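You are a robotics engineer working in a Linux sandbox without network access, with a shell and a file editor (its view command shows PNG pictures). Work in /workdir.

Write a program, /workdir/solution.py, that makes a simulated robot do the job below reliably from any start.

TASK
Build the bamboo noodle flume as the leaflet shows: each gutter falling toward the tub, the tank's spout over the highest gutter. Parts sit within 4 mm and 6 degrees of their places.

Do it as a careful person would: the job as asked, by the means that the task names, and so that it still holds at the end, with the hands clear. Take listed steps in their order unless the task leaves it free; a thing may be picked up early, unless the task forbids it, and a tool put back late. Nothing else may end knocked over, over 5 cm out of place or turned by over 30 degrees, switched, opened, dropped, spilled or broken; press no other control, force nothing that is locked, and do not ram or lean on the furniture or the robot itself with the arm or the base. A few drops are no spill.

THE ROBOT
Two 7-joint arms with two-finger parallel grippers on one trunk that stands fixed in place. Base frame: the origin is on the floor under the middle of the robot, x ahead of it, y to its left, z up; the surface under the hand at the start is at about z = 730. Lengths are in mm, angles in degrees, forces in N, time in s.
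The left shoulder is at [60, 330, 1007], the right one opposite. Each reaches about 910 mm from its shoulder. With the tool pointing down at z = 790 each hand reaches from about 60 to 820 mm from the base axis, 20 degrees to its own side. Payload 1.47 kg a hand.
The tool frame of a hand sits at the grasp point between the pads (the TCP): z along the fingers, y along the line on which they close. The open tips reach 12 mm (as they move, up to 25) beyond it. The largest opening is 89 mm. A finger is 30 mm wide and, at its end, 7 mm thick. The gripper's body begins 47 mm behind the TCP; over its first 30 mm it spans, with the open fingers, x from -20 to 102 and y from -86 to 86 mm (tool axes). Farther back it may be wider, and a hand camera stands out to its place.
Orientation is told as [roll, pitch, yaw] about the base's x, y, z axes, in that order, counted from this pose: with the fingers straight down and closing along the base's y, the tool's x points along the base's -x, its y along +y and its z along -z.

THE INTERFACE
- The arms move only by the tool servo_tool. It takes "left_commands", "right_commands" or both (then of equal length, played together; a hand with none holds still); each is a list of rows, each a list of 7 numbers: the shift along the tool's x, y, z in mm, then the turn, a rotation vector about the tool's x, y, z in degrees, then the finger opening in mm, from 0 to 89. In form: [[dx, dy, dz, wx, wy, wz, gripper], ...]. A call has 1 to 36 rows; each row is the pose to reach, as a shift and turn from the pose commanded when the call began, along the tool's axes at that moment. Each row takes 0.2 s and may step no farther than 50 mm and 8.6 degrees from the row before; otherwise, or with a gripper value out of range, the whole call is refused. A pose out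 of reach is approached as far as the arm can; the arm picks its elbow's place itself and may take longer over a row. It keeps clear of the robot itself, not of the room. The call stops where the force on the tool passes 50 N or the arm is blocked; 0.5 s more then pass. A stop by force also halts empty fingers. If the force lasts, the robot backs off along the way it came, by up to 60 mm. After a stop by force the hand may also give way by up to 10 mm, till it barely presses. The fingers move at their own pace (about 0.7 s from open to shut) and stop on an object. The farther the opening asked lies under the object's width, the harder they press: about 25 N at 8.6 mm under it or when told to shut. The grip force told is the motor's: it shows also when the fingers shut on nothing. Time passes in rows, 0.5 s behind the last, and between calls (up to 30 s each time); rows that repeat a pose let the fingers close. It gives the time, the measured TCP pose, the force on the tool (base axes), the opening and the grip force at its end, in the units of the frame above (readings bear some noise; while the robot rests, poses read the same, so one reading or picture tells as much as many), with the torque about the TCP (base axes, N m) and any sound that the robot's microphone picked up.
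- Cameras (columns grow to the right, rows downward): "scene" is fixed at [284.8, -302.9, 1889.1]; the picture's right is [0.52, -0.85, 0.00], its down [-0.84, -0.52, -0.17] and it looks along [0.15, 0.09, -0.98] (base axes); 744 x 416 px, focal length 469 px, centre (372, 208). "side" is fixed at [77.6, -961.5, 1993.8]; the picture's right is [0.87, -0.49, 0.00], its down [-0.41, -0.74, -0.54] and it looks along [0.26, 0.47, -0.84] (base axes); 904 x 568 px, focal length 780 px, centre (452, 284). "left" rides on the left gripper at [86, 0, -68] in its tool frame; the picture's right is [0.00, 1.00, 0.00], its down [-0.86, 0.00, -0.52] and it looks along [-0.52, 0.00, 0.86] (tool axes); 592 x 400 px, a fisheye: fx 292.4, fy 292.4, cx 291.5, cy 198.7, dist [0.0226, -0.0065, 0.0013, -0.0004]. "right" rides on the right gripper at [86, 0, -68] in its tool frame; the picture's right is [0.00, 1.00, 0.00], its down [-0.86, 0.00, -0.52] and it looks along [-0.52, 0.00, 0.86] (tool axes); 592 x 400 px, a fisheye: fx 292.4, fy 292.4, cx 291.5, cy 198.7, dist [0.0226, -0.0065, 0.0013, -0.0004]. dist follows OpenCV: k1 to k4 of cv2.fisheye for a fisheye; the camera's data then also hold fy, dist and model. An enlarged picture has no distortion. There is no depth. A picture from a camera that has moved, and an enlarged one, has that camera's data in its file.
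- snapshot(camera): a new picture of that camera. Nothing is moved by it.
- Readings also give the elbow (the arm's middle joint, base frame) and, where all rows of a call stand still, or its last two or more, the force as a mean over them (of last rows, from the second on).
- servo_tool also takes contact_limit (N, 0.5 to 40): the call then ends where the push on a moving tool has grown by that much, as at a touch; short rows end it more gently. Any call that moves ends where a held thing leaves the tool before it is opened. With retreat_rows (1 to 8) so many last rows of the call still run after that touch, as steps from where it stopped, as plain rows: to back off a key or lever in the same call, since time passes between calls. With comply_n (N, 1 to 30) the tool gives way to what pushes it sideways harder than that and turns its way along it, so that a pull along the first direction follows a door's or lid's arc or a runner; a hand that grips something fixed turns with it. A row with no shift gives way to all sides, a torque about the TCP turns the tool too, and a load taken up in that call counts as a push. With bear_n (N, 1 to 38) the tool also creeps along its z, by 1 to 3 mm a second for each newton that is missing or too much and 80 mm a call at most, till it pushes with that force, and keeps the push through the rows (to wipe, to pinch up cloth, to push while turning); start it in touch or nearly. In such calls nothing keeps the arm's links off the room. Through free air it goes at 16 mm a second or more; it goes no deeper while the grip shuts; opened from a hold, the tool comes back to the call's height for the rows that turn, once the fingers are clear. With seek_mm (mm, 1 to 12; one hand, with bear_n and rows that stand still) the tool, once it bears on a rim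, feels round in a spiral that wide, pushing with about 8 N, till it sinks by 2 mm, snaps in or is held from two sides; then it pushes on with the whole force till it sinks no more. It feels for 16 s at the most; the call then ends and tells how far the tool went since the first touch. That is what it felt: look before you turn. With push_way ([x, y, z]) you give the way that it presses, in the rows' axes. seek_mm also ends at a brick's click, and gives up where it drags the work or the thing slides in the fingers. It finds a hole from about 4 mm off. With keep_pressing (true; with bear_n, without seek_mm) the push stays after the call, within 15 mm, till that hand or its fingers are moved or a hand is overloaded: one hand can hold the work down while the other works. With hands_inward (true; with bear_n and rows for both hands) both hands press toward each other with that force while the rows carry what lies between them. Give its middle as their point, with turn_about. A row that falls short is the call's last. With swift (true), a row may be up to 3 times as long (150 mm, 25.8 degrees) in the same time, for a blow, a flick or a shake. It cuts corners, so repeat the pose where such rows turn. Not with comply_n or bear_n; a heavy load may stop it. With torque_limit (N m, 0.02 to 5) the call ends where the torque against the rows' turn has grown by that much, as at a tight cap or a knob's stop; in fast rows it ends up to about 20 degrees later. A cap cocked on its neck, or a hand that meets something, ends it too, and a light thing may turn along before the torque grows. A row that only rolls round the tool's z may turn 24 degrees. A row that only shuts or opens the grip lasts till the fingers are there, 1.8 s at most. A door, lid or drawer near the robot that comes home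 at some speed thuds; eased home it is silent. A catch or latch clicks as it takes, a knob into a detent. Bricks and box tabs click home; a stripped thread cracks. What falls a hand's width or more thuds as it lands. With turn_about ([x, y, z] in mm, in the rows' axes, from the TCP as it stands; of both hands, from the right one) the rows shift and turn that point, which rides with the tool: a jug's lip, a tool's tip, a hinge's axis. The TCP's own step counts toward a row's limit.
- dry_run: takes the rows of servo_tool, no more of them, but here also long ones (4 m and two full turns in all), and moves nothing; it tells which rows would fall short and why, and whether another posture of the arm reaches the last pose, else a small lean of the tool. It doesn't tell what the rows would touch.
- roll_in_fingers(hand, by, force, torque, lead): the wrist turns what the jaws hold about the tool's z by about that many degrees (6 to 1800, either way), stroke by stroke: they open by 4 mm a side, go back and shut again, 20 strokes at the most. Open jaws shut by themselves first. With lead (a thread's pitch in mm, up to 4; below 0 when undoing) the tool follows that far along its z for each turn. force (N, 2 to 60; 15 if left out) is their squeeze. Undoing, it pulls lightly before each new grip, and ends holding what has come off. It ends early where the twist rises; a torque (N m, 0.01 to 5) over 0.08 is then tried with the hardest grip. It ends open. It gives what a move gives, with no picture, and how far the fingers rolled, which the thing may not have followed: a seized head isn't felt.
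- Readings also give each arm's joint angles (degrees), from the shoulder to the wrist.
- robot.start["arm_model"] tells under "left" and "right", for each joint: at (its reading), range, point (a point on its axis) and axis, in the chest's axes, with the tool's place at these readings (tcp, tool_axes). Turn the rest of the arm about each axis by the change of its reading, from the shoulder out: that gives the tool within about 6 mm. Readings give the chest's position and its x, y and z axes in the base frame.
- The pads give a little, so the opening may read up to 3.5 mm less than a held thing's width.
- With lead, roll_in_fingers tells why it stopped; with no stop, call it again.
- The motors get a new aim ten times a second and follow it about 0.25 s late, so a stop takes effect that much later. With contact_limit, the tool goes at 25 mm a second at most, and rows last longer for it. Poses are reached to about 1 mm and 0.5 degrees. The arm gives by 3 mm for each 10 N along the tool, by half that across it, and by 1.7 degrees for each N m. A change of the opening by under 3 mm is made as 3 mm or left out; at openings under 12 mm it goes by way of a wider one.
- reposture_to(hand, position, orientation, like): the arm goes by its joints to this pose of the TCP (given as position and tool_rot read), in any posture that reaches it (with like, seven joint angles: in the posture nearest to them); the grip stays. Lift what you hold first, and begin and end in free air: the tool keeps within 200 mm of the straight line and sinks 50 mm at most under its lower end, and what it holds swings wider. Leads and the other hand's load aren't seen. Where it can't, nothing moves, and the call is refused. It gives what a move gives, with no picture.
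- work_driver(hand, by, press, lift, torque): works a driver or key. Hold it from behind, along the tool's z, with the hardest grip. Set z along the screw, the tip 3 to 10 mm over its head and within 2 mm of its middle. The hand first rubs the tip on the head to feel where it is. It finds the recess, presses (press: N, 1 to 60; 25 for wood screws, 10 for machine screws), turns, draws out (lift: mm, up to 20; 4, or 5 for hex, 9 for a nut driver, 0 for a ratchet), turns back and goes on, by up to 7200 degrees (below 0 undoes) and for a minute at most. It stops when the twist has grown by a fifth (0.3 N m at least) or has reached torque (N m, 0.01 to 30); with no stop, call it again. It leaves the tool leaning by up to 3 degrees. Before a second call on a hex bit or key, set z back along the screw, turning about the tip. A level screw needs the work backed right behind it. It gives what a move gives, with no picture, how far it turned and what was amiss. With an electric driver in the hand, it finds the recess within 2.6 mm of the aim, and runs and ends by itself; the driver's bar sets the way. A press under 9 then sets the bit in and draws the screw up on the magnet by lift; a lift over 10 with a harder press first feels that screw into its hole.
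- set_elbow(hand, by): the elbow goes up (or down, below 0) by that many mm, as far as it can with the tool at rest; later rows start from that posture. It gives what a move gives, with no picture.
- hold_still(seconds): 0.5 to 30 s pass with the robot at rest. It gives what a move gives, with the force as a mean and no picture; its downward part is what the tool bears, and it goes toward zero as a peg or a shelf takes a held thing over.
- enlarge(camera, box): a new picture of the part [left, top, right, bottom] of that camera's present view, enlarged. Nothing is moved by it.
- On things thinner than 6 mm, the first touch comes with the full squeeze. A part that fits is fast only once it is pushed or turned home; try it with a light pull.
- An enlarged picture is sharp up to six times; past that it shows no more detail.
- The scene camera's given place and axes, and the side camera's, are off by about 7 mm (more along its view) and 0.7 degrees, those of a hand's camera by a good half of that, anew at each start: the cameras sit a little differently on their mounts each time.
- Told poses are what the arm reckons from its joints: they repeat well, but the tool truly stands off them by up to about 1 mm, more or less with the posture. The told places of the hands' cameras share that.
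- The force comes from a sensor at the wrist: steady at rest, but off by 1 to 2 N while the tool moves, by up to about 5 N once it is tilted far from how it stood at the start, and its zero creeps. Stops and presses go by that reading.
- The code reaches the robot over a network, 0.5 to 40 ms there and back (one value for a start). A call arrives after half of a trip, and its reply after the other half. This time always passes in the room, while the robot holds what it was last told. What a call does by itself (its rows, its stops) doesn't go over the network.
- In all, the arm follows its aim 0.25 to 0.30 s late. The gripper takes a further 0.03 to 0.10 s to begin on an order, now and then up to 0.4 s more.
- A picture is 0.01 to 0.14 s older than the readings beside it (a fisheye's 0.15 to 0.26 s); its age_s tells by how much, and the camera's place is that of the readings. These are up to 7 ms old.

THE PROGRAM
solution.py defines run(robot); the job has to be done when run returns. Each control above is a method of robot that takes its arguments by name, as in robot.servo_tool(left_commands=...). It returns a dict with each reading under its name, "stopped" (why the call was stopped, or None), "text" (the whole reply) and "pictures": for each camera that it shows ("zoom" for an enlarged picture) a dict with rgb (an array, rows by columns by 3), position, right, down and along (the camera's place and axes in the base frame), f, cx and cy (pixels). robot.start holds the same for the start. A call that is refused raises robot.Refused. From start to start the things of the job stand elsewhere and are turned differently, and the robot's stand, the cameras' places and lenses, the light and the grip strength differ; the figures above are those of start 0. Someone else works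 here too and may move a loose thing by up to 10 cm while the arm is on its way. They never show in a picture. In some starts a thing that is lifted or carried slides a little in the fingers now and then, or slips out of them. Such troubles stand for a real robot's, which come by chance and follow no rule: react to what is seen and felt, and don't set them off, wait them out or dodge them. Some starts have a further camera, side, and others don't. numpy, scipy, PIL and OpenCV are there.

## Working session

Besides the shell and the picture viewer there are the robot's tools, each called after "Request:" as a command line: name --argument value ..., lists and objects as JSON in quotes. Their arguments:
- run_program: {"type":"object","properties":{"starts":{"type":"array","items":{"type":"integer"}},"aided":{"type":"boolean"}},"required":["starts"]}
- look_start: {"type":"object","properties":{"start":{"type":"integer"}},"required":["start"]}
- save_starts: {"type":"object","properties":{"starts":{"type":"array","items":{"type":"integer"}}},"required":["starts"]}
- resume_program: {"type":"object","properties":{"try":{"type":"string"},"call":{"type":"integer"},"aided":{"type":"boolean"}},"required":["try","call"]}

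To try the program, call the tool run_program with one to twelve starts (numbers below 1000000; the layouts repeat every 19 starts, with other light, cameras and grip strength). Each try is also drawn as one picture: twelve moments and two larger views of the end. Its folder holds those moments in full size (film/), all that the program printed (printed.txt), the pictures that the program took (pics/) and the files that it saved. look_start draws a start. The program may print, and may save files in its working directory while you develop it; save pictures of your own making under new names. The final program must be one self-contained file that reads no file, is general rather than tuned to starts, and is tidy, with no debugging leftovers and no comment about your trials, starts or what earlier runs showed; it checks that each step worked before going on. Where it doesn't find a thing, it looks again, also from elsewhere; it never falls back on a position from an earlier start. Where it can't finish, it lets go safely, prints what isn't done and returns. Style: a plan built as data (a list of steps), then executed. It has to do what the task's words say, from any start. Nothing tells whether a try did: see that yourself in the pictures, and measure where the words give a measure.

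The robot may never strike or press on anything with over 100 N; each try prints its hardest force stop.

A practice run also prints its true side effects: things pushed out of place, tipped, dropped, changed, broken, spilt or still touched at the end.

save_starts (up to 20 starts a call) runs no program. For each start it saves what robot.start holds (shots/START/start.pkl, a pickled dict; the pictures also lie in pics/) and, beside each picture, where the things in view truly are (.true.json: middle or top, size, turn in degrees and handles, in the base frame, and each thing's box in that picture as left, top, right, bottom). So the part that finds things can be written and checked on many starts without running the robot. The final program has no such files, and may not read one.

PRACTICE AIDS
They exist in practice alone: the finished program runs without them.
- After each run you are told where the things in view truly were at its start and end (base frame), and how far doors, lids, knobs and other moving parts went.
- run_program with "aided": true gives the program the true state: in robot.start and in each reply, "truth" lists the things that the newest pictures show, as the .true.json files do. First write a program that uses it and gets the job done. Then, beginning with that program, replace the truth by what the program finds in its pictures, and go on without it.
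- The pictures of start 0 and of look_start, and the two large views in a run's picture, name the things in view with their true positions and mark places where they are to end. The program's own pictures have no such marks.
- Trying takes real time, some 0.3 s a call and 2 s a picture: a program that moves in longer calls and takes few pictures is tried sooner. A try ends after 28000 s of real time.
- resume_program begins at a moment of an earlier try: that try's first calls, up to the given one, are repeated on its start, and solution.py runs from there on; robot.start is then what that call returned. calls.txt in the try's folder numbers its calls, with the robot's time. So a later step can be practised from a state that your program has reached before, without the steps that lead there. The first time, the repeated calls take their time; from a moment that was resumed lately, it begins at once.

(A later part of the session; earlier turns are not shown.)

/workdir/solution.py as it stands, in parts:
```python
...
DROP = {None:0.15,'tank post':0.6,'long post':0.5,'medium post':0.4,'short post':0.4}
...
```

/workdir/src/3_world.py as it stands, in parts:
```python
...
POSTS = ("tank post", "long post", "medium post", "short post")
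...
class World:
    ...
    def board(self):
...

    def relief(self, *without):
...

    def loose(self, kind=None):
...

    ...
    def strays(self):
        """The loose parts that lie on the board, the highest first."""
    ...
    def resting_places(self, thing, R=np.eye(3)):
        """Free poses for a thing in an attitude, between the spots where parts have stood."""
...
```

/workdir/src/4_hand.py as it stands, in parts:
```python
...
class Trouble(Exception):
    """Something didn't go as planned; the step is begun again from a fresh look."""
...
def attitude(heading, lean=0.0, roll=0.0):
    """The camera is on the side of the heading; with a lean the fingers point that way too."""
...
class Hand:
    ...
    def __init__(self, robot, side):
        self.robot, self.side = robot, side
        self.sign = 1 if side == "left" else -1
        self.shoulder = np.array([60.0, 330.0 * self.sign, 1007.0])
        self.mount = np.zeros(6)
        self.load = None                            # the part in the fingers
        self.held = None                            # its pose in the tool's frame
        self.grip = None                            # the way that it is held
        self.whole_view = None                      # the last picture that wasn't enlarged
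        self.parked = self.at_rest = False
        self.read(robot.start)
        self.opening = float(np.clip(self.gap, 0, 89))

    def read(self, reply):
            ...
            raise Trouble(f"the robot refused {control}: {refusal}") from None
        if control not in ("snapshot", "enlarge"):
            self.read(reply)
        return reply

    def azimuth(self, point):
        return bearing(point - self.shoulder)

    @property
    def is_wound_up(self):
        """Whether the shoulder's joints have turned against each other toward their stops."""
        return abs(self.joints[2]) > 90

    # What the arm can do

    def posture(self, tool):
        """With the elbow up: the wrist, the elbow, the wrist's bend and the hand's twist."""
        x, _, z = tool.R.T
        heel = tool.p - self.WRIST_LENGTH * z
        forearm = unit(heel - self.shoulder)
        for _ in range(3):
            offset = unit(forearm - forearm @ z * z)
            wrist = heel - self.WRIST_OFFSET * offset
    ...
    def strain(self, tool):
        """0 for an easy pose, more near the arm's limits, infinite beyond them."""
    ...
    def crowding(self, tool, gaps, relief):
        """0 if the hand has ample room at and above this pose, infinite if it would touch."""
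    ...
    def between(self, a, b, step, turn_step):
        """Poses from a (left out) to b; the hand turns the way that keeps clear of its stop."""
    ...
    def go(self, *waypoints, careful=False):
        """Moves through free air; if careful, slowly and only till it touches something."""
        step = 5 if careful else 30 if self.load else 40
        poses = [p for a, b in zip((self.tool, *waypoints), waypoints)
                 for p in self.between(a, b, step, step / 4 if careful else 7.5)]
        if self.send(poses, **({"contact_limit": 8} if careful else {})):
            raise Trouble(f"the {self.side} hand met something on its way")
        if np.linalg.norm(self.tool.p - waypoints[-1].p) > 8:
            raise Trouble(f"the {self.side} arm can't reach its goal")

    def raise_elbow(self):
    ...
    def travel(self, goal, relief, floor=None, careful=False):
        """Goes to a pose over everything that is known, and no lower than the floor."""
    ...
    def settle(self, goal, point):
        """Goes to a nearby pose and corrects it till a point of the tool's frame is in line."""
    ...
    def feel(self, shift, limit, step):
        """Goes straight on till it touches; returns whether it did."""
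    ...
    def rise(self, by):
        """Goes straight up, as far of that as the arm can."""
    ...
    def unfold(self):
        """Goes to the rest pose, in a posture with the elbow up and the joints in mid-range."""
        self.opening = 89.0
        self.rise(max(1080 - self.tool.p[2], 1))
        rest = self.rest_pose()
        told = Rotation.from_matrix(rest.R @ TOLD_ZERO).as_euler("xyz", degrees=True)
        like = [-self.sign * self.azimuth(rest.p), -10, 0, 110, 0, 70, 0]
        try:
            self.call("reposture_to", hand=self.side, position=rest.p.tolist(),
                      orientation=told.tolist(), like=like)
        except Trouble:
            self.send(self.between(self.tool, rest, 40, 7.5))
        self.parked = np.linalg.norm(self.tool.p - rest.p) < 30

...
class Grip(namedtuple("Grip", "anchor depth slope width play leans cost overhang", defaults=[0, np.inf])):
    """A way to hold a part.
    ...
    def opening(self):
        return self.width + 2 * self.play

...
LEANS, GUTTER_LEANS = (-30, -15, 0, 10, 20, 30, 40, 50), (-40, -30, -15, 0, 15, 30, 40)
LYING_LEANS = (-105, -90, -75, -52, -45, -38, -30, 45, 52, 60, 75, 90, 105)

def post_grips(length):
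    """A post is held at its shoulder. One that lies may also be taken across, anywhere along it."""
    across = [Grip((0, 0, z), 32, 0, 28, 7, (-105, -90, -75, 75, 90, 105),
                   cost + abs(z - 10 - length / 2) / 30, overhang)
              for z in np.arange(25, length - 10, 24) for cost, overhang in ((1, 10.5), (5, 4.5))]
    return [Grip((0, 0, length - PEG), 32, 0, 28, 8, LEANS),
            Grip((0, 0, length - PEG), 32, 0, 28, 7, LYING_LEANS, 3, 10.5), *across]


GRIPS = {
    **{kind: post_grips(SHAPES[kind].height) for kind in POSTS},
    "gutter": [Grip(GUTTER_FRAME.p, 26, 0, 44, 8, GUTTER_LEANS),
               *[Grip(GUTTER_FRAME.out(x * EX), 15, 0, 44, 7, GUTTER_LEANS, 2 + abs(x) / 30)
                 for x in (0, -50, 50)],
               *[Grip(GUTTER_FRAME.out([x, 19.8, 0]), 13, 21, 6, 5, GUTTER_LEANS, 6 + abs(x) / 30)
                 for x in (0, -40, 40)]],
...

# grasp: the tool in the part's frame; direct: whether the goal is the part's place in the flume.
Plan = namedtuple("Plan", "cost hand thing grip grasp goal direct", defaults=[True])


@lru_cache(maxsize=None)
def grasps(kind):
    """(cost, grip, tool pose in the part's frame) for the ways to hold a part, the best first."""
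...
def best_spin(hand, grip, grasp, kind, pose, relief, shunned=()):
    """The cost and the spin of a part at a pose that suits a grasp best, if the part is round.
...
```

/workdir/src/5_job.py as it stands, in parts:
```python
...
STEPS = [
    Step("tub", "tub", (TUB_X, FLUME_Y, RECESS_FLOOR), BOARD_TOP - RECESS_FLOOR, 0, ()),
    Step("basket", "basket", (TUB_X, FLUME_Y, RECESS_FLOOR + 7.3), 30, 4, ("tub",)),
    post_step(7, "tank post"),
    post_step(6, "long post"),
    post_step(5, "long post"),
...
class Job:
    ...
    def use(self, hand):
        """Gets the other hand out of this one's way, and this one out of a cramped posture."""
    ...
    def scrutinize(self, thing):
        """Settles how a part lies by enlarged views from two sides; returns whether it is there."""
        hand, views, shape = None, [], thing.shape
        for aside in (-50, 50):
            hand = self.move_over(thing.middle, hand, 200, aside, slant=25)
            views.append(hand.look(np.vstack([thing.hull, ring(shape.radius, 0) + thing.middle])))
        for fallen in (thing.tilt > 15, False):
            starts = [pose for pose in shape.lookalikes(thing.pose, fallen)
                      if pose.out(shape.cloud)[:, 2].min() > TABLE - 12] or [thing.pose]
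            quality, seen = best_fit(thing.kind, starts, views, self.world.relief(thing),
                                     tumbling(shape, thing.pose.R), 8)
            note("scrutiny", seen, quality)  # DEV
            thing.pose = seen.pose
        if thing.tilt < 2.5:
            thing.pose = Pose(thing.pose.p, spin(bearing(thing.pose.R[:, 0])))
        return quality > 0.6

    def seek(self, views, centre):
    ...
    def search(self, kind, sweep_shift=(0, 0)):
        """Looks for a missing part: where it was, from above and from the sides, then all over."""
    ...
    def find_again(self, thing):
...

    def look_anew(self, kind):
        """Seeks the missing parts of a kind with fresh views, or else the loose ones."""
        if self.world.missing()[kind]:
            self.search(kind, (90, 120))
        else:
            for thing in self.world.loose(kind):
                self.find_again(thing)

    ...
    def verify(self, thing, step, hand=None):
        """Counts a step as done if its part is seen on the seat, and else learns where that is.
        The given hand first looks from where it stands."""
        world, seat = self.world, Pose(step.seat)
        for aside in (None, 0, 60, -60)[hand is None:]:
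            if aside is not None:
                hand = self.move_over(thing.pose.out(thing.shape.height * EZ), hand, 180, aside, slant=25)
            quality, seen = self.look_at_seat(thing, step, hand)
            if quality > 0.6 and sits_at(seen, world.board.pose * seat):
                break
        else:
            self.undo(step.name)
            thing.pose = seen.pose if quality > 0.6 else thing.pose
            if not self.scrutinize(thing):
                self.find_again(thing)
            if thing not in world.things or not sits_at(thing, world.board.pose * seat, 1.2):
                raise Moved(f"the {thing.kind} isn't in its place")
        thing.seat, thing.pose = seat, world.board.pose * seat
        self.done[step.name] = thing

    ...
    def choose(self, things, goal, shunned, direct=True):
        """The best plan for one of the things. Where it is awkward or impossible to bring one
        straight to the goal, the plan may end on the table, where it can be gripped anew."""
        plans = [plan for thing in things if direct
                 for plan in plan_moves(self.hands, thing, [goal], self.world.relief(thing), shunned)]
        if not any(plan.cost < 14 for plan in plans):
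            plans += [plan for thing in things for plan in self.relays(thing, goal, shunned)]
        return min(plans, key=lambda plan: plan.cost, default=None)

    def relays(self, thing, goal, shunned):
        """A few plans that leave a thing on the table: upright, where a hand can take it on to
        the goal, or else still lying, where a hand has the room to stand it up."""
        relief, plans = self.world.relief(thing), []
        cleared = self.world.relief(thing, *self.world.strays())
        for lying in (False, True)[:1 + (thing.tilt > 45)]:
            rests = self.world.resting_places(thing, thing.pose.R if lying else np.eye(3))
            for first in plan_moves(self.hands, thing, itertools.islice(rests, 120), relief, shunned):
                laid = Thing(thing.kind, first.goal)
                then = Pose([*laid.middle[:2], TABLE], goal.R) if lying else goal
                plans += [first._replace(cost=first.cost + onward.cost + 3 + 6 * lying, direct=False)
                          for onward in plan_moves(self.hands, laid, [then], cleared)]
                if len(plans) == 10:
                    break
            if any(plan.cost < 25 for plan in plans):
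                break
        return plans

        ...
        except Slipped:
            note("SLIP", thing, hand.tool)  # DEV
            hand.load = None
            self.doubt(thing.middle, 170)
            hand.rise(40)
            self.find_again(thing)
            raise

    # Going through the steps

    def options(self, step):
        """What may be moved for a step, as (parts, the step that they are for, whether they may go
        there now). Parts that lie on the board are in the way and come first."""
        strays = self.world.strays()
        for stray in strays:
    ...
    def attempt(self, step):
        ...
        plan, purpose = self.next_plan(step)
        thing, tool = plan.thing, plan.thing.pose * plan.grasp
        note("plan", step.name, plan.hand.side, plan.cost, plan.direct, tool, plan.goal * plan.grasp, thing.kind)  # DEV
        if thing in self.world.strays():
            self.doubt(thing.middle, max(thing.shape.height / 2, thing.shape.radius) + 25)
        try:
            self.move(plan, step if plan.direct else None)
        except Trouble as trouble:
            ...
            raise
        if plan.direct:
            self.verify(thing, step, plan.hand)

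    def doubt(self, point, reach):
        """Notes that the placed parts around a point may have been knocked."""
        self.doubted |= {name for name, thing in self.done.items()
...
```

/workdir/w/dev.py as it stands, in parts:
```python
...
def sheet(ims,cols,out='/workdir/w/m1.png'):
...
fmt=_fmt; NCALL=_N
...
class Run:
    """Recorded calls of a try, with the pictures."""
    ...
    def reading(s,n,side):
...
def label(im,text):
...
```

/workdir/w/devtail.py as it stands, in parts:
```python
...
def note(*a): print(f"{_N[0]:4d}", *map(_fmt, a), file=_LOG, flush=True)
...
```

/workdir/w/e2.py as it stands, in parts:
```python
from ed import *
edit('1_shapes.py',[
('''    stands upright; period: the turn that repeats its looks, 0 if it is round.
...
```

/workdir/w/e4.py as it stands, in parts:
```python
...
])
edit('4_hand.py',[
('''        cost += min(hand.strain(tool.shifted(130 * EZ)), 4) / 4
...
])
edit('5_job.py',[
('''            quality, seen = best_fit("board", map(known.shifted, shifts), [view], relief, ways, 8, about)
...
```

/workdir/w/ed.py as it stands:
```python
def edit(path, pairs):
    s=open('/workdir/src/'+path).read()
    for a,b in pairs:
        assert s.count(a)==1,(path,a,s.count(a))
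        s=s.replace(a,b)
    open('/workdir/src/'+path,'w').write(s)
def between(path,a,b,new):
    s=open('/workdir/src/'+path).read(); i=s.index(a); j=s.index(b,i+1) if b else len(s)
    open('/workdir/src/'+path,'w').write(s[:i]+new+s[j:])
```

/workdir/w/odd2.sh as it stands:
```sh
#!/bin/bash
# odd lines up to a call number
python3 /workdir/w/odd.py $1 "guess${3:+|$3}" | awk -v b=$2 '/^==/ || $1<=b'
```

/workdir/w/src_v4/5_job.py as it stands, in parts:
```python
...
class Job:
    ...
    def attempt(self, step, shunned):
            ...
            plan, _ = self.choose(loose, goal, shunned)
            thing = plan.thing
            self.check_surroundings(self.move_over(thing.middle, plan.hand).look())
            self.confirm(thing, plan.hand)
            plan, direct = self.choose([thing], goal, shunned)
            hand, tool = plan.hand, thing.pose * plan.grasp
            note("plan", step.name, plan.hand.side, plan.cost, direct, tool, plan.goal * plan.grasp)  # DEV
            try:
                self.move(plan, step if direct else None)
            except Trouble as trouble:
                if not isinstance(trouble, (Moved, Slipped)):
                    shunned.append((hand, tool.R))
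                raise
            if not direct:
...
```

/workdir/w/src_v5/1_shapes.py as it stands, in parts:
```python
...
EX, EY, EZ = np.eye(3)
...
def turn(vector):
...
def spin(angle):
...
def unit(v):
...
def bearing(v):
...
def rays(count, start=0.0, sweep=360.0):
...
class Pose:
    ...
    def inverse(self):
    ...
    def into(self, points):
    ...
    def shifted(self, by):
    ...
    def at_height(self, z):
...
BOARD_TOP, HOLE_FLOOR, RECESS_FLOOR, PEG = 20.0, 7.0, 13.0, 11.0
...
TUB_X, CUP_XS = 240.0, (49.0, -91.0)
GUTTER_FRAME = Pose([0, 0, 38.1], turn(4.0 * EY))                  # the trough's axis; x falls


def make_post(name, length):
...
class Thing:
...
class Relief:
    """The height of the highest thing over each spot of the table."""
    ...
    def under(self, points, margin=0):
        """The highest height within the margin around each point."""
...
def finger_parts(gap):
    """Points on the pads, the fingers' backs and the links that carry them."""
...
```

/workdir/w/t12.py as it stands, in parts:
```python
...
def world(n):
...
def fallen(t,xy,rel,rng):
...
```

```bash
cd /workdir; w/odd2.sh 017_start57 2000 | cut -c1-170 | awk '$1>930' | head -40; cd w; python3 - <<'E'
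from dev import *
r=Run('017_start61')
for n in range(227,312):
    q=r.R[n][2]
    if 'right_joint angles' in q and r.R[n][0] in('servo_tool','set_elbow','reposture_to'):
        j=np.round(q['right_joint angles']).astype(int)
        if n>286: print(n,r.R[n][0],fmt(r.reading(n,'right')[0]),j)
import glob
J=[]
for d in sorted(glob.glob('/workdir/runs/01[5-7]_*')):
    r=Run(os.path.basename(d))
    for side in('left','right'):
        j=np.array([q[2][side+'_joint angles'] for q in r.R[8:] if side+'_joint angles' in q[2]])
        J.append(j); 
        if np.abs(j[:,4]).max()>80 or j[:,5].min()<15: print(d[-11:],side,j.min(0).round(),j.max(0).round())
print([ (a['range']) for a in r.R[0][2]['arm_model']['right']['joints']] if 'joints' in r.R[0][2]['arm_model']['right'] else r.R[0][2]['arm_model']['right'].keys())
E
```

```text
== 017_start57
 934 scrutiny <gutter [560.9 -235.3 822.7] y-90.0 t8> 1.00
 934 TROUBLE middle gutter the gutter isn't in its place
 938 verify lowest gutter 1.00 [1.9 -2.0 -3.0] [-2.4 -0.0 -0.2]
 986 verify lowest gutter 0.99 [1.9 -1.8 -2.6] [-1.8 0.1 -0.4]
1057 DROP tank <tank [560.4 25.2 928.8] y-90.2 t0>
1057 SLIP <tank [560.4 25.2 928.8] y-90.2 t0> (560,25,998 h-90 l0 r0)
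1109 found <tank [616.4 331.2 757.2] y13.6 t90>
1118 scrutiny <tank [616.2 330.9 757.2] y13.4 t90> 0.98
1118 TROUBLE tank the tank was dropped on purpose
1128 verify post 7 0.21 [3.6 1.7 17.6] [-0.3 1.2 -0.0]
1132 verify post 7 0.36 [0.6 3.8 3.5] [-1.9 1.0 -0.0]
1136 verify post 7 0.35 [4.5 0.0 5.1] [-1.5 0.2 0.0]
1142 scrutiny <tank post [555.3 21.9 741.0] y-90.1 t1> 0.27
1142 scrutiny <tank post [558.8 26.4 738.7] y-90.1 t6> 0.96
1142 TROUBLE post 7 the tank post isn't in its place
1146 plan post 7 left 11.04 True (559,24,885 h83 l-23 r-0) (559,40,882 h90 l-30 r-0) tank post
1186 plan tank left 10.53 True (601,399,763 h-77 l60 r-9) (554,27,956 h165 l-30 r0) tank
1368 verify lowest gutter 0.99 [2.1 -1.7 -2.3] [-1.8 0.1 -0.3]
1380 real 2347.67 cpu 235.56
287 servo_tool (560,-243,913 h59 l20 r0) [ 42   5 -38 126  30  42 -76]
288 servo_tool (700,27,913 h43 l20 r-0) [ 47  46 -29  71  33  51 -32]
289 servo_tool (700,27,953 h44 l20 r-0) [ 48  45 -32  67  34  57 -31]
290 servo_tool (664,8,977 h29 l20 r0) [ 58  35 -40  81  28  52 -15]
291 servo_tool (664,8,976 h29 l20 r0) [ 58  35 -40  81  28  52 -15]
294 servo_tool (624,126,966 h-5 l30 r-0) [ 79  51 -55  72  22  51  38]
297 servo_tool (682,-99,976 h63 l20 r0) [ 38  31 -29  82  34  62 -63]
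300 servo_tool (584,10,929 h-24 l50 r0) [108  67 -81 108  32  35  52]
301 set_elbow (584,10,929 h-23 l50 r0) [ 71  26 -30 106 -52  44 106]
302 servo_tool (585,11,882 h-24 l50 r0) [ 70  31 -30 106 -54  40 111]
305 servo_tool (584,10,929 h-23 l50 r0) [ 70  26 -30 106 -52  44 105]
306 servo_tool (648,-118,929 h76 l50 r-0) [ -12   57   28   56 -152  -59   93]
307 set_elbow (648,-118,929 h76 l50 r-0) [ -12   57   28   56 -151  -59   92]
308 servo_tool (648,-118,883 h77 l50 r-0) [ -12   60   27   59 -149  -55   87]
311 servo_tool (648,-119,930 h77 l50 r-0) [ -10   57   25   55 -148  -60   91]
015_start29 right [-175.  -83.  -84.   42.  -90.   20. -120.] [104.  93. 140. 167.  77. 120. 118.]
015_start33 right [-171.  -81.  -84.   56.  -53.    6. -105.] [ 71.  74. 152. 167.  56.  95.  85.]
015_start35 right [-173.  -73. -163.   34.  -94.   18. -147.] [175.  75. 138. 171.  70. 104. 109.]
016_start52 right [-174.  -74. -157.   22.  -80.  -20. -175.] [171.  89. 156. 173.  59.  96. 176.]
017_start58 left [-174.  -60.  -43.   56.  -93.   23. -133.] [ 50.  70. 139. 170.  48. 101. 118.]
017_start58 right [-175.  -58.  -24.   55.  -50.    2. -129.] [ 19.  69. 144. 165.  45.  97. 120.]
017_start61 right [-176.  -84.  -81.   20. -172.  -95.  -98.] [108.  75. 164. 158.  41.  84. 177.]
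dict_keys(['at', 'range', 'point', 'axis', 'slides', 'tcp', 'tool_axes'])
```

```bash
cd /workdir/w; cat > t13.py <<'E'
from dev import *
NM={'tub':'noodle tub','basket':'straining basket','gutter':'bamboo gutter','tank':'bamboo tank','lid':'tank lid','cup':'dipping cup'}
out={}
for d in sorted(glob.glob('/workdir/runs/0*_start*')):
    if not os.path.exists(d+'/rec.pkl') or not os.path.exists(d+'/log.txt'): continue
    L=open(d+'/log.txt').read().split('\n'); sl=[l for l in L if ' SLIP <' in l]
    if not sl: continue
    try: r=Run(os.path.basename(d))
    except Exception as e: continue
    for l in sl:
        m=re.search(r'^ *(\d+) SLIP <([a-z ]+) \[([^\]]*)\]',l); n=int(m[1]); kind=m[2]; p=np.array(m[3].split(),float)
        drop=any(f'{n} DROP' in x for x in L); best=None
        for k in range(n+3,min(n+25,len(r.R))):
            for t in r.R[k][2].get('truth') or []:
                if t['name']==NM.get(kind,kind):
                    dd=np.linalg.norm(np.array(t['centre'][:2])-p[:2])-1000*(t.get('tilt',0)>3)
                    if best is None or dd<best[0]: best=dd,t
        if best: out.setdefault((kind if kind not in POSTS else 'post','drop' if drop else 'real'),[]).append(f"h{p[2]-730:.0f}:d{best[0]%1000:.0f}:t{best[1].get('tilt',0)}")
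for k in sorted(out): print(k,len(out[k]),*out[k])
E
OMP_NUM_THREADS=1 python3 t13.py 2>&1 | grep -v "^pics"
```

```text
('basket', 'drop') 5 h82:d14:t37 h82:d16:t41 h76:d57:t0 h75:d14:t0 h72:d36:t0
('basket', 'real') 1 h70:d56:t0
('cup', 'drop') 6 h183:d55:t77 h71:d205:t77 h69:d432:t84 h52:d495:t84 h132:d70:t84 h156:d12:t0
('cup', 'real') 2 h56:d142:t0 h71:d48:t0
('gutter', 'drop') 11 h127:d37:t0 h135:d43:t3 h132:d70:t76 h71:d32:t0 h130:d85:t76 h81:d61:t16 h135:d58:t0 h103:d43:t76 h70:d53:t0 h136:d3:t0 h75:d16:t47
('gutter', 'real') 1 h166:d32:t16
('lid', 'drop') 5 h262:d48:t0 h139:d22:t0 h268:d25:t0 h267:d8:t21 h269:d1:t0
('post', 'drop') 34 h60:d29:t0 h51:d29:t68 h88:d144:t90 h108:d80:t74 h51:d35:t90 h98:d46:t0 h52:d66:t90 h71:d57:t0 h70:d58:t90 h87:d77:t89 h70:d54:t0 h70:d146:t90 h71:d105:t90 h70:d43:t0 h70:d99:t90 h88:d37:t0 h70:d149:t98 h71:d68:t90 h70:d78:t90 h92:d189:t27 h92:d84:t102 h70:d58:t0 h70:d114:t90 h80:d61:t90 h71:d359:t90 h52:d17:t0 h71:d22:t90 h70:d102:t90 h140:d57:t0 h52:d54:t90 h69:d641:t90 h69:d61:t90 h71:d63:t90 h89:d107:t90
('post', 'real') 13 h119:d41:t0 h72:d45:t0 h71:d14:t68 h70:d117:t90 h72:d43:t0 h70:d18:t0 h108:d40:t90 h47:d3:t0 h41:d5:t0 h71:d82:t103 h70:d39:t90 h29:d435:t90 h95:d2:t0
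('tank', 'drop') 4 h193:d224:t90 h70:d58:t0 h193:d10:t0 h199:d353:t90
('tank', 'real') 4 h71:d97:t90 h87:d12:t0 h27:d14:t0 h70:d93:t90
('tub', 'drop') 7 h72:d88:t0 h71:d79:t0 h54:d11:t5 h70:d82:t0 h72:d31:t0 h71:d83:t18 h52:d11:t7
('tub', 'real') 1 h72:d59:t0
```

```bash
cd /workdir/w; cat > e1.py <<'E'
from ed import *
edit('4_hand.py',[
('''        """Whether the shoulder's joints have turned against each other toward their stops."""
        return abs(self.joints[2]) > 90
''','''        """Whether the shoulder has twisted toward its stops, the wrist has flipped over, or the
        arm has fallen short of a goal since it was last unfolded."""
        return abs(self.joints[2]) > 90 or self.joints[5] < 0 or self.fell_short
'''),
('''        self.parked = self.at_rest = False
        self.read(robot.start)''','''        self.parked = self.at_rest = self.fell_short = False
        self.read(robot.start)'''),
('''            raise Trouble(f"the {self.side} arm can't reach its goal")
''','''            self.fell_short = True
            raise Trouble(f"the {self.side} arm can't reach its goal")
'''),
('''        self.opening = 89.0
        self.rise(max(1080''','''        self.opening, self.fell_short = 89.0, False
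        self.rise(max(1080'''),
('''# grasp: the tool in the part's frame; direct: whether the goal is the part's place in the flume.
Plan = namedtuple("Plan", "cost hand thing grip grasp goal direct", defaults=[True])
''','''# grasp: the tool in the part's frame; direct: whether the goal is the part's place in the flume.
Plan = namedtuple("Plan", "cost hand thing grip grasp goal direct", defaults=[True])
# start: the tool behind the part; shift: its way from there.
Push = namedtuple("Push", "cost hand thing start shift")
'''),
])
open('/workdir/src/4_hand.py','a').write('''

def confinement(hull, relief):
    """How much of a part has a step close beside it, plus how much has something tall near it."""
    return sum(np.mean(relief.under(hull, margin) > hull[:, 2] + over) for margin, over in ((18, 0), (50, 35)))


def free_shifts(thing, way, relief):
    """The shifts, step by step, by which a lying part could slide one way on what bears it."""
    hull = thing.hull
    sunk = np.mean(relief.under(hull) > hull[:, 2] + 2)
    for distance in range(15, 330, 15):
        moved = hull + distance * way
        clearance = moved[:, 2] - relief.under(moved)
        if np.mean(clearance < -2) > sunk + 0.02 or clearance.min() > 4:
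            return
        yield distance * way


def plan_pushes(hands, thing, relief):
    """Pushes with shut fingers, along or across a lying part, that leave more room around it."""
    hull, middle = thing.hull, thing.middle
    heading = bearing(thing.pose.R[:, 0 if thing.kind == "gutter" else 2])
    for way in np.vstack([rays(4, heading - 45 + skew) for skew in (0, -2, 2, -4, 4)]):
        shifts = list(free_shifts(thing, way, relief))[:-1]
        gains = [confinement(hull, relief) - confinement(hull + shift, relief) for shift in shifts]
        if max(gains, default=0) < 0.2:
            continue
        for hand, swing, lean, depth in itertools.product(hands, (0, 90, 180, 270), (0, 20), (14, 6)):
            R = attitude(bearing(way) + swing, lean)
            fingers = np.vstack(finger_parts(0)) @ R.T
            tips = fingers[fingers[:, 2] < fingers[:, 2].min() + depth + 3]
            behind = ((hull - middle) @ way).min() - (tips @ way).max() - 2
            start = Pose(middle + behind * way, R).at_height(thing.top - depth - tips[:, 2].min())
            cost = hand.crowding(start, (0,), relief) + hand.strain(start.shifted(40 * EZ))
            for shift, gain in zip(shifts, gains):
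                tool = start.shifted(shift)
                cost = max(cost, hand.crowding(tool, (0,), relief) + hand.strain(tool))
                if cost == np.inf:
                    break
                if gain > 0.2:
                    length = np.linalg.norm(shift)
                    yield Push(cost + length / 60 - 40 * gain + lean / 20, hand, thing, start, shift + 10 * way)
''')
edit('1_shapes.py',[
('''GUTTER_FRAME = Pose([0, 0, 38.1], turn(4.0 * EY))                  # the trough's axis; x falls
''','''GUTTER_FRAME = Pose([0, 0, 38.1], turn(4.0 * EY))                  # the trough's axis; x falls
GUTTER_TWIN = GUTTER_FRAME * Pose(R=spin(180)) * GUTTER_FRAME.inverse()     # only the feet differ
'''),
('''    @property
    def top(self):''','''    @property
    def ends_in_doubt(self):
        """A gutter's high end can be told from its low end only where it stands level."""
        return self.kind == "gutter" and self.tilt > 2.5

    @property
    def top(self):'''),
])
edit('5_job.py',[
('''        if thing.tilt < 2.5:
            thing.pose = Pose(thing.pose.p, spin(bearing(thing.pose.R[:, 0])))
        return quality > 0.6
''','''        if thing.ends_in_doubt and Thing(thing.kind, thing.pose * GUTTER_TWIN).tilt < 2.5:
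            thing.pose = thing.pose * GUTTER_TWIN
        if thing.tilt < 2.5:
            thing.pose = Pose(thing.pose.p, spin(bearing(thing.pose.R[:, 0])))
        return quality > 0.6
'''),
('''    def look_anew(self, kind):''','''    def relocate(self, thing):
        """Learns how a part has come to lie, near its expected pose or elsewhere."""
        if not self.scrutinize(thing):
            self.find_again(thing)

    def look_anew(self, kind):'''),
('''            if not self.scrutinize(thing):
                self.find_again(thing)
            if thing not in world.things''','''            self.relocate(thing)
            if thing not in world.things'''),
('''        """The best plan for one of the things. Where it is awkward or impossible to bring one
        straight to the goal, the plan may end on the table, where it can be gripped anew."""
        plans = [plan for thing in things if direct
''','''        """The best plan for one of the things. Where it is awkward or impossible to bring one
        straight to the goal, the plan may end on the table, where it can be gripped anew. One that
        lies where it can't be gripped is pushed."""
        plans = [plan for thing in things if direct and not thing.ends_in_doubt
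'''),
('''        return min(plans, key=lambda plan: plan.cost, default=None)
''','''        if not plans:
            plans = [push for thing in things if thing.tilt > 45
                     for push in plan_pushes(self.hands, thing, self.world.relief(thing))]
        return min(plans, key=lambda plan: plan.cost, default=None)
'''),
('''            rests = self.world.resting_places(thing, thing.pose.R if lying else np.eye(3))
''','''            rests = self.world.resting_places(thing, thing.flat_attitude if lying else np.eye(3))
'''),
('''    # Going through the steps
''','''    def push(self, plan):
        """Pushes a part along with the shut fingers, till the way ends or something resists."""
        hand, thing = self.use(plan.hand), plan.thing
        hand.opening = 0.0
        hand.travel(plan.start.shifted(30 * EZ), self.world.relief(), careful=True)
        hand.settle(plan.start, np.zeros(3))
        hand.feel(plan.shift, 6, 5)
        thing.pose = thing.pose.shifted((hand.tool.p - plan.start.p) * [1, 1, 0])
        hand.rise(40)

    # Going through the steps
'''),
('''        thing, tool = plan.thing, plan.thing.pose * plan.grasp
        note("plan", step.name, plan.hand.side, plan.cost, plan.direct, tool, plan.goal * plan.grasp, thing.kind)  # DEV
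        if thing in self.world.strays():
            self.doubt(thing.middle, max(thing.shape.height / 2, thing.shape.radius) + 25)
        try:
''','''        thing = plan.thing
        if thing in self.world.strays():
            self.doubt(thing.middle, max(thing.shape.height / 2, thing.shape.radius) + 25)
        if isinstance(plan, Push):
            note("PUSH", step.name, plan.hand.side, plan.cost, plan.start, plan.shift, thing)  # DEV
            self.push(plan)
            self.relocate(thing)
            return
        tool = thing.pose * plan.grasp
        note("plan", step.name, plan.hand.side, plan.cost, plan.direct, tool, plan.goal * plan.grasp, thing.kind)  # DEV
        try:
'''),
('''        if plan.direct:
            self.verify(thing, step, plan.hand)
''','''        if plan.direct:
            self.verify(thing, step, plan.hand)
        elif thing.tilt > 45:
            self.relocate(thing)
'''),
])
edit('1_shapes.py',[
('''    @property
    def top(self):''','''    @property
    def flat_attitude(self):
        """The nearest attitude in which its length is level."""
        return turn(np.degrees(np.arcsin(self.axis[2])) * unit(np.cross(EZ, self.axis))) @ self.pose.R

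    @property
    def top(self):'''),
('''    @property
    def tilt(self):''','''    @property
    def axis(self):
        """The direction of its length."""
        return self.pose.R[:, 0 if self.kind == "gutter" else 2]

    @property
    def tilt(self):'''),
])
edit('4_hand.py',[
('''    heading = bearing(thing.pose.R[:, 0 if thing.kind == "gutter" else 2])
    for way in np.vstack([rays(4, heading - 45 + skew)''','''    for way in np.vstack([rays(4, bearing(thing.axis) - 45 + skew)'''),
])
E
python3 e1.py; cd ..; python3 w/build.py; python3 w/names.py
cat > w/t14.py <<'E'
from t12 import *
job,w=world(sys.argv[1]); b=w.board.pose; rack=[t for t in w.things if t.kind=='rack'][0]
gap=-80-(b.into(rack.pose.p)[1]+23); print('gap',gap,b.into(rack.pose.p),bearing(b.R.T@rack.pose.R[:,0]))
for s in STEPS:
    seat=b*Pose(s.seat); t=w.loose(s.kind)[0]
    if s.name in sys.argv[2].split(','):
        rel=w.relief(t)
        for x,y,yaw in ((0,-80-gap/2,0),(-100,-80-gap/2,180),(100,-80-gap/2,1),(30,95,0),(-150,97,184),(320,-30,90),(-73,-13,17),(105,6,-115)):
            z,t.pose,top=settle(t,b.out([x,y,0])[:2],bearing(b.R[:,0])+yaw,rel); res=[]; t0=time.time()
            if top>751: print('on something'); continue
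            for k in range(4):
                p=job.choose([t],seat,[])
                if isinstance(p,Push): res.append(f'push {p.hand.side} {p.cost:.0f} {fmt(p.start)} {(p.shift@b.R).round()[:2]}'); t.pose=t.pose.shifted(p.shift)
                else: res.append(('D' if p.direct else 'R' if p.goal.R[2,2]>.9 else 'L')+'%.0f'%p.cost if p else '!!'); break
            print(s.name,(x,round(y),yaw),round(z-730),*res,round(time.time()-t0),flush=True)
        assert abs(Thing('cup',Pose(R=turn([30,100,10]))).flat_attitude[2,2])<1e-9
    t.seat=Pose(s.seat); t.pose=seat
E
cd w; export OMP_NUM_THREADS=1; (timeout 560 python3 t14.py 4 "post 6,post 3,post 1" > o1.txt 2>&1 &  timeout 560 python3 t14.py 2 "post 7,post 4,post 2" > o2.txt 2>&1; wait); cat o1.txt o2.txt
```

```text
2095 lines
undefined []
unused []
long [(627, 112), (1432, 111), (1469, 112), (1577, 111), (1689, 112), (2063, 135), (2073, 116), (2076, 136), (2085, 164), (2086, 131)]
gap 30.089415285289277 [   3.26 -133.09    0.  ] -179.9
post 6 (0, -95, 0) 22 !! 3
post 6 (-100, -95, 180) 23 push left -9 (589,41,782 h-90 l20 r0) [100.  -0.] !! 6
post 6 (100, -95, 1) 24 L39 26
post 6 (30, 95, 0) 21 !! 2
post 6 (-150, 97, 184) 20 push right -8 (738,-4,784 h8 l20 r0) [-3. 25.] L38 43
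post 6 (320, -30, 90) 23 L30 34
post 6 (-73, -13, 17) 34 D8 0
post 6 (105, 6, -115) 34 D10 0
post 3 (0, -95, 0) 22 !! 2
post 3 (-100, -95, 180) 23 push left -26 (589,18,778 h-90 l-0 r0) [115.  -0.] !! 5
post 3 (100, -95, 1) 23 L32 19
post 3 (30, 95, 0) 22 !! 2
post 3 (-150, 97, 184) 14 !! 2
post 3 (320, -30, 90) 23 L30 26
post 3 (-73, -13, 17) 34 push left -9 (656,-10,792 h13 l20 r0) [68. 16.] D9 3
post 3 (105, 6, -115) 34 D12 0
post 1 (0, -95, 0) 21 !! 2
post 1 (-100, -95, 180) 22 !! 2
post 1 (100, -95, 1) 23 !! 2
post 1 (30, 95, 0) 22 !! 1
post 1 (-150, 97, 184) 14 !! 2
post 1 (320, -30, 90) 23 L30 27
post 1 (-73, -13, 17) 34 !! 2
post 1 (105, 6, -115) 34 push right -23 (728,-268,800 h-111 l20 r0) [-36. -93.] R19 7
gap 35.936186988072365 [   5.54 -138.94    0.  ] -179.29999999999998
post 7 (0, -98, 0) 14 !! 4
post 7 (-100, -98, 180) 14 !! 4
post 7 (100, -98, 1) 14 !! 4
post 7 (30, 95, 0) 25 !! 3
post 7 (-150, 97, 184) 22 push right -8 (701,-49,787 h3 l20 r0) [-3. 40.] D6 4
post 7 (320, -30, 90) 24 L29 23
post 7 (-73, -13, 17) 34 D8 0
post 7 (105, 6, -115) 34 L30 42
post 4 (0, -98, 0) 14 !! 2
post 4 (-100, -98, 180) 14 push right -8 (545,-160,776 h91 l-0 r0) [-130.   -5.] !! 5
post 4 (100, -98, 1) 14 !! 2
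post 4 (30, 95, 0) 23 L37 24
post 4 (-150, 97, 184) 20 !! 2
post 4 (320, -30, 90) 24 L29 18
post 4 (-73, -13, 17) 34 D7 0
post 4 (105, 6, -115) 34 D12 0
post 2 (0, -98, 0) 14 push right -8 (541,-244,776 h89 l-0 r0) [-235.    0.] push left -14 (578,38,776 h-95 l-0 r0) [ -4. -55.] R16 9
post 2 (-100, -98, 180) 14 push right -13 (544,-144,776 h91 l-0 r0) [-145.   -5.] push left -13 (571,50,776 h-91 l-0 r0) [ -0. -40.] R26 12
post 2 (100, -98, 1) 14 !! 2
post 2 (30, 95, 0) 14 push right -8 (732,-178,776 h3 l-0 r0) [55.  4.] push right -10 (705,-284,776 h-87 l-0 r0) [-2. 25.] L39 22
post 2 (-150, 97, 184) 19 !! 2
post 2 (320, -30, 90) 24 L31 16
post 2 (-73, -13, 17) 34 !! 2
post 2 (105, 6, -115) 34 R16 5
```

```bash
cd /workdir/w; cat > t15.py <<'E'
from t12 import *
job,w=world(sys.argv[1]); b=w.board.pose; rack=[t for t in w.things if t.kind=='rack'][0]
gap=-80-(b.into(rack.pose.p)[1]+23); print('gap',gap)
ims=[]
for s in STEPS:
    seat=b*Pose(s.seat); t=w.loose(s.kind)[0]
    if s.name in sys.argv[2].split(','):
        rel=w.relief(t)
        for x,y,yaw in ((0,-80-gap/2,0),(100,-80-gap/2,0),(30,95,0),(-150,95,180)):
            Rm=b.R@spin(yaw)@turn(90*EY); t.pose=Pose(b.out([x,y,14])-Rm[:,2]*t.shape.height/2,Rm)
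            out=[]
            for way in rays(4,bearing(t.axis)-45):
                sh=list(free_shifts(t,way,rel))[:-1]; g=[confinement(t.hull,rel)-confinement(t.hull+q,rel) for q in sh]
                out.append(f'{bearing(way@b.R):.0f}:{len(sh)}:{max(g,default=0):.2f}')
            P=sorted(plan_pushes(job.hands,t,rel),key=lambda p:p.cost)
            print(s.name,(x,round(y)),'%.2f'%confinement(t.hull,rel),*out,len(P),*[f'{p.hand.side} {p.cost:.0f} {fmt(p.start)} {(p.shift@b.R).round()[:2]}' for p in P[:1]])
            im=w.relief().top.reshape(Relief.SIZE)[170:500,200:800][::-1,::-1]; ims.append(label(cv2.applyColorMap(np.uint8(np.sqrt((im-730)/170).clip(0,1)*255),cv2.COLORMAP_JET)[...,::-1],s.name))
    t.seat=Pose(s.seat); t.pose=seat
sheet(ims[::4],2)
E
OMP_NUM_THREADS=1 python3 t15.py 2 "post 7,post 5,post 3,post 1";  OMP_NUM_THREADS=1 python3 t15.py 4 "post 7,post 5,post 3,post 1"
```

```text
gap 35.936186988072365
post 7 (0, -98) 1.25 -0:9:-0.01 90:0:0.00 180:14:0.68 -90:0:0.00 0
post 7 (100, -98) 1.29 -0:3:-0.05 90:0:0.00 180:20:0.74 -90:0:0.00 0
post 7 (30, 95) 0.41 -0:20:0.02 90:2:0.24 180:20:0.09 -90:0:0.00 93 right -10 (727,-316,780 h-5 l20 r0) [-279.   20.]
post 7 (-150, 95) 0.39 180:20:0.39 -90:0:0.00 -0:20:0.00 90:6:0.39 87 right -14 (706,-47,780 h-1 l20 r-0) [ 0. 40.]
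post 5 (0, -98) 0.68 -0:10:0.00 90:0:0.00 180:15:0.14 -90:0:0.00 0
post 5 (100, -98) 0.68 -0:4:-0.00 90:0:0.00 180:20:0.15 -90:0:0.00 0
post 5 (30, 95) 0.41 -0:20:0.01 90:2:0.30 180:20:0.00 -90:0:0.00 80 right -12 (700,-229,776 h93 l-0 r0) [-3. 40.]
post 5 (-150, 95) 0.47 180:20:0.47 -90:0:0.00 -0:20:0.06 90:6:0.47 13 right -16 (711,-45,780 h85 l20 r0) [ 3. 40.]
post 3 (0, -98) 0.69 -0:11:0.00 90:0:0.00 180:17:0.18 -90:0:0.00 0
post 3 (100, -98) 0.69 -0:5:0.00 90:0:0.00 180:20:0.15 -90:0:0.00 0
post 3 (30, 95) 0.42 -0:1:0.01 90:3:0.36 180:0:0.00 -90:0:0.00 72 right -14 (701,-229,776 h-87 l-0 r0) [-3. 40.]
post 3 (-150, 95) 0.57 180:20:0.57 -90:0:0.00 -0:20:0.16 90:6:0.57 0
post 1 (0, -98) 0.70 -0:12:0.00 90:0:0.00 180:18:0.29 -90:0:0.00 24 right -8 (541,-244,776 h89 l-0 r0) [-235.    0.]
post 1 (100, -98) 0.70 -0:6:0.00 90:0:0.00 180:20:0.14 -90:0:0.00 0
post 1 (30, 95) 0.62 -0:1:0.00 90:3:0.61 180:0:0.00 -90:0:0.00 19 right -6 (732,-178,776 h3 l-0 r0) [70.  5.]
post 1 (-150, 95) 0.56 180:0:0.00 -90:0:0.00 -0:5:-0.04 90:6:0.56 0
gap 30.089415285289277
post 7 (0, -95) 1.30 0:4:-0.00 90:0:0.00 -180:5:-0.01 -90:0:0.00 0
post 7 (100, -95) 1.31 0:10:-0.05 90:0:0.00 -180:16:0.01 -90:0:0.00 0
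post 7 (30, 95) 0.89 0:9:0.42 90:0:0.00 -180:20:0.59 -90:0:0.00 0
post 7 (-150, 95) 0.72 180:20:0.72 -90:0:0.00 -0:0:0.00 90:2:0.17 0
post 5 (0, -95) 0.78 0:3:0.09 90:0:0.00 -180:4:-0.11 -90:0:0.00 0
post 5 (100, -95) 0.68 0:10:0.00 90:0:0.00 -180:17:0.00 -90:0:0.00 0
post 5 (30, 95) 0.82 0:2:0.28 90:2:0.15 -180:0:0.00 -90:0:0.00 0
post 5 (-150, 95) 0.69 180:20:0.69 -90:0:0.00 -0:0:0.00 90:2:0.30 0
post 3 (0, -95) 0.69 0:3:0.00 90:0:0.00 -180:4:-0.11 -90:0:0.00 0
post 3 (100, -95) 0.69 0:10:0.10 90:0:0.00 -180:18:0.00 -90:0:0.00 0
post 3 (30, 95) 0.72 0:2:0.27 90:2:0.21 -180:0:0.00 -90:0:0.00 18 right -8 (744,-175,780 h-4 l20 r0) [ 2. 25.]
post 3 (-150, 95) 0.70 180:6:0.16 -90:0:0.00 -0:1:-0.11 90:2:0.38 0
post 1 (0, -95) 0.70 0:2:0.00 90:0:0.00 -180:2:0.00 -90:0:0.00 0
post 1 (100, -95) 0.70 0:11:0.14 90:0:0.00 -180:19:0.00 -90:0:0.00 0
post 1 (30, 95) 0.64 0:1:0.00 90:2:0.49 -180:20:0.09 -90:0:0.00 3 right -2 (774,-227,780 h86 l20 r0) [-55.   4.]
post 1 (-150, 95) 0.56 180:7:0.01 -90:0:0.00 -0:10:0.02 90:2:0.43 0
```

View /workdir/w/m1.png

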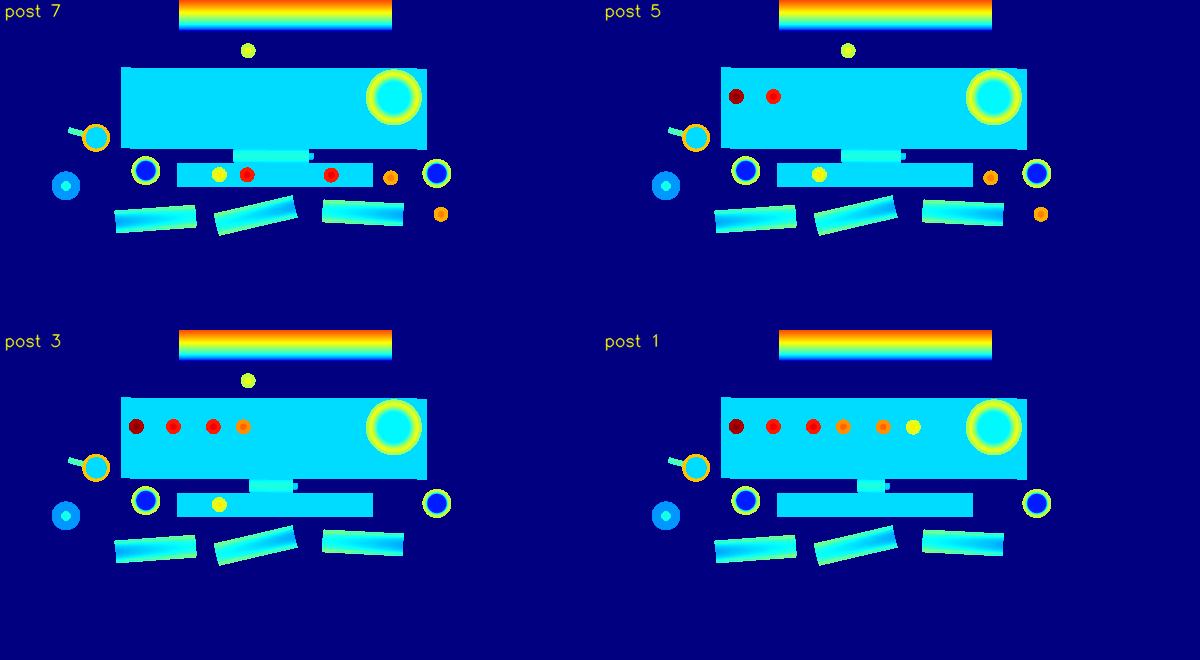

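```bash
cd /workdir/w; cat > e1.py <<'E'
from ed import *
between('4_hand.py','def post_grips','GRIPS = {','''def post_grips(length):
    """A post is held at its shoulder. One that lies may also be taken across, anywhere along it,
    and a short one by its two ends, which needs no room beside it."""
    shoulder = length - PEG
    grips = [Grip((0, 0, shoulder), 32, 0, 28, 8, LEANS),
             Grip((0, 0, shoulder), 32, 0, 28, 7, LYING_LEANS, 3, 10.5)]
    grips += [Grip((0, 0, z), 32, 0, 28, 7, (-105, -90, -75, 75, 90, 105),
                   cost + abs(z - 10 - length / 2) / 30, overhang)
              for z in np.arange(25, shoulder, 24) for cost, overhang in ((1, 10.5), (5, 4.5))]
    if shoulder < 86:
        grips.append(Grip((0, 14, shoulder / 2), 6.5, 90, shoulder, 6, (0,), 18))
    return grips


''')
edit('4_hand.py',[("        return self.width + 2 * self.play","        return min(self.width + 2 * self.play, 89)")])
E
python3 e1.py; cat > t16.py <<'E'
# is there any way to take a fallen part, or else a push
from t12 import *
def takeable(job,t,rel):
    for c,grip,g in grasps(t.kind):
        for h in job.hands:
            if best_spin(h,grip,g,t.kind,t.pose,rel)[0]<np.inf: return grip
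cnt=Counter()
for n in sys.argv[1].split(','):
    rng=np.random.default_rng(int(n)); job,w=world(n)
    for s in STEPS:
        seat=w.board.pose*Pose(s.seat); t=w.loose(s.kind)[0]; origin=t.pose.p[:2]
        if re.search(sys.argv[2],s.name):
            k=0; rel=w.relief(t)
            while k<int(sys.argv[3]):
                f=min(rng.uniform(0,1.3),1); xy=origin*(1-f)+f*seat.p[:2]+rng.uniform(40,115)*spin(rng.uniform(0,360))[:2,0]
                p=fallen(t,xy,rel,rng)
                if p is None: continue
                t.pose=p; k+=1; g=takeable(job,t,rel); tag='ends' if g and g.slope==90 else 'ok'
                if not g:
                    tag='none'; where='%s/%.0f/%.0f'%(w.board.pose.into(t.middle).round().astype(int).tolist(),bearing(w.board.pose.R.T@t.pose.R[:,2]),t.tilt)
                    for _ in range(2):
                        P=min(plan_pushes(job.hands,t,rel),key=lambda p:p.cost,default=None)
                        if not P: break
                        t.pose=t.pose.shifted(P.shift)
                        if takeable(job,t,rel): tag='push'; break
                    print(n,s.name,tag,where,flush=True)
                cnt[t.kind,tag]+=1
        t.seat=Pose(s.seat); t.pose=seat
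print(sorted(cnt.items()))
E
export OMP_NUM_THREADS=1; (timeout 570 python3 t16.py 0,2,4,6,8 "post|tank|cup" 7 > o1.txt 2>&1 &  timeout 570 python3 t16.py 1,3,5,7,9 "post|tank|cup" 7 > o2.txt 2>&1; wait); cat o1.txt o2.txt
```

```text
0 tank none [-339, -56, 27]/-102/90
0 tank push [-356, 172, 27]/-12/90
2 post 1 none [-130, -182, 14]/171/90
2 tank none [-298, 130, 27]/-64/90
2 tank none [-187, 109, 27]/-1/90
2 tank none [-371, 187, 27]/134/90
2 tank none [-325, 274, 27]/104/90
4 post 4 none [-137, 125, 16]/44/88
4 post 2 none [84, 103, 14]/-158/90
4 tank none [-201, -45, 47]/148/90
4 tank push [-349, -5, 27]/-58/90
4 tank none [-331, -96, 27]/-26/90
4 second cup none [225, -160, 25]/87/84
6 post 4 none [-36, -97, 14]/1/90
6 post 1 none [120, -102, 14]/171/90
6 tank none [-289, 111, 37]/-50/74
8 post 7 none [-235, -99, 14]/178/90
8 post 7 none [-199, -180, 14]/-2/90
8 post 1 none [58, -184, 14]/22/90
8 tank push [-349, 27, 27]/-66/90
[(('cup', 'none'), 1), (('cup', 'ok'), 69), (('long post', 'ok'), 70), (('medium post', 'ends'), 2), (('medium post', 'none'), 2), (('medium post', 'ok'), 66), (('short post', 'ends'), 8), (('short post', 'none'), 4), (('short post', 'ok'), 58), (('tank', 'none'), 8), (('tank', 'ok'), 24), (('tank', 'push'), 3), (('tank post', 'none'), 2), (('tank post', 'ok'), 33)]
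1 post 3 none [39, 108, 14]/17/90
1 tank push [-301, 60, 47]/-128/90
1 first cup none [-207, -27, 45]/-175/84
1 second cup none [95, -39, 45]/57/84
7 post 2 push [235, 101, 14]/-10/90
7 tank none [-350, 78, 27]/-56/90
7 tank none [-291, -62, 47]/0/90
7 tank push [-251, -33, 47]/-26/90
7 second cup none [-318, 147, 25]/120/84
9 tank none [-238, 80, 47]/-11/90
9 tank push [-300, 77, 47]/-57/90
9 second cup none [-253, -117, 25]/66/84
[(('cup', 'none'), 4), (('cup', 'ok'), 66), (('long post', 'ok'), 70), (('medium post', 'ends'), 1), (('medium post', 'none'), 1), (('medium post', 'ok'), 68), (('short post', 'ends'), 6), (('short post', 'ok'), 63), (('short post', 'push'), 1), (('tank', 'none'), 3), (('tank', 'ok'), 29), (('tank', 'push'), 3), (('tank post', 'ok'), 35)]
```

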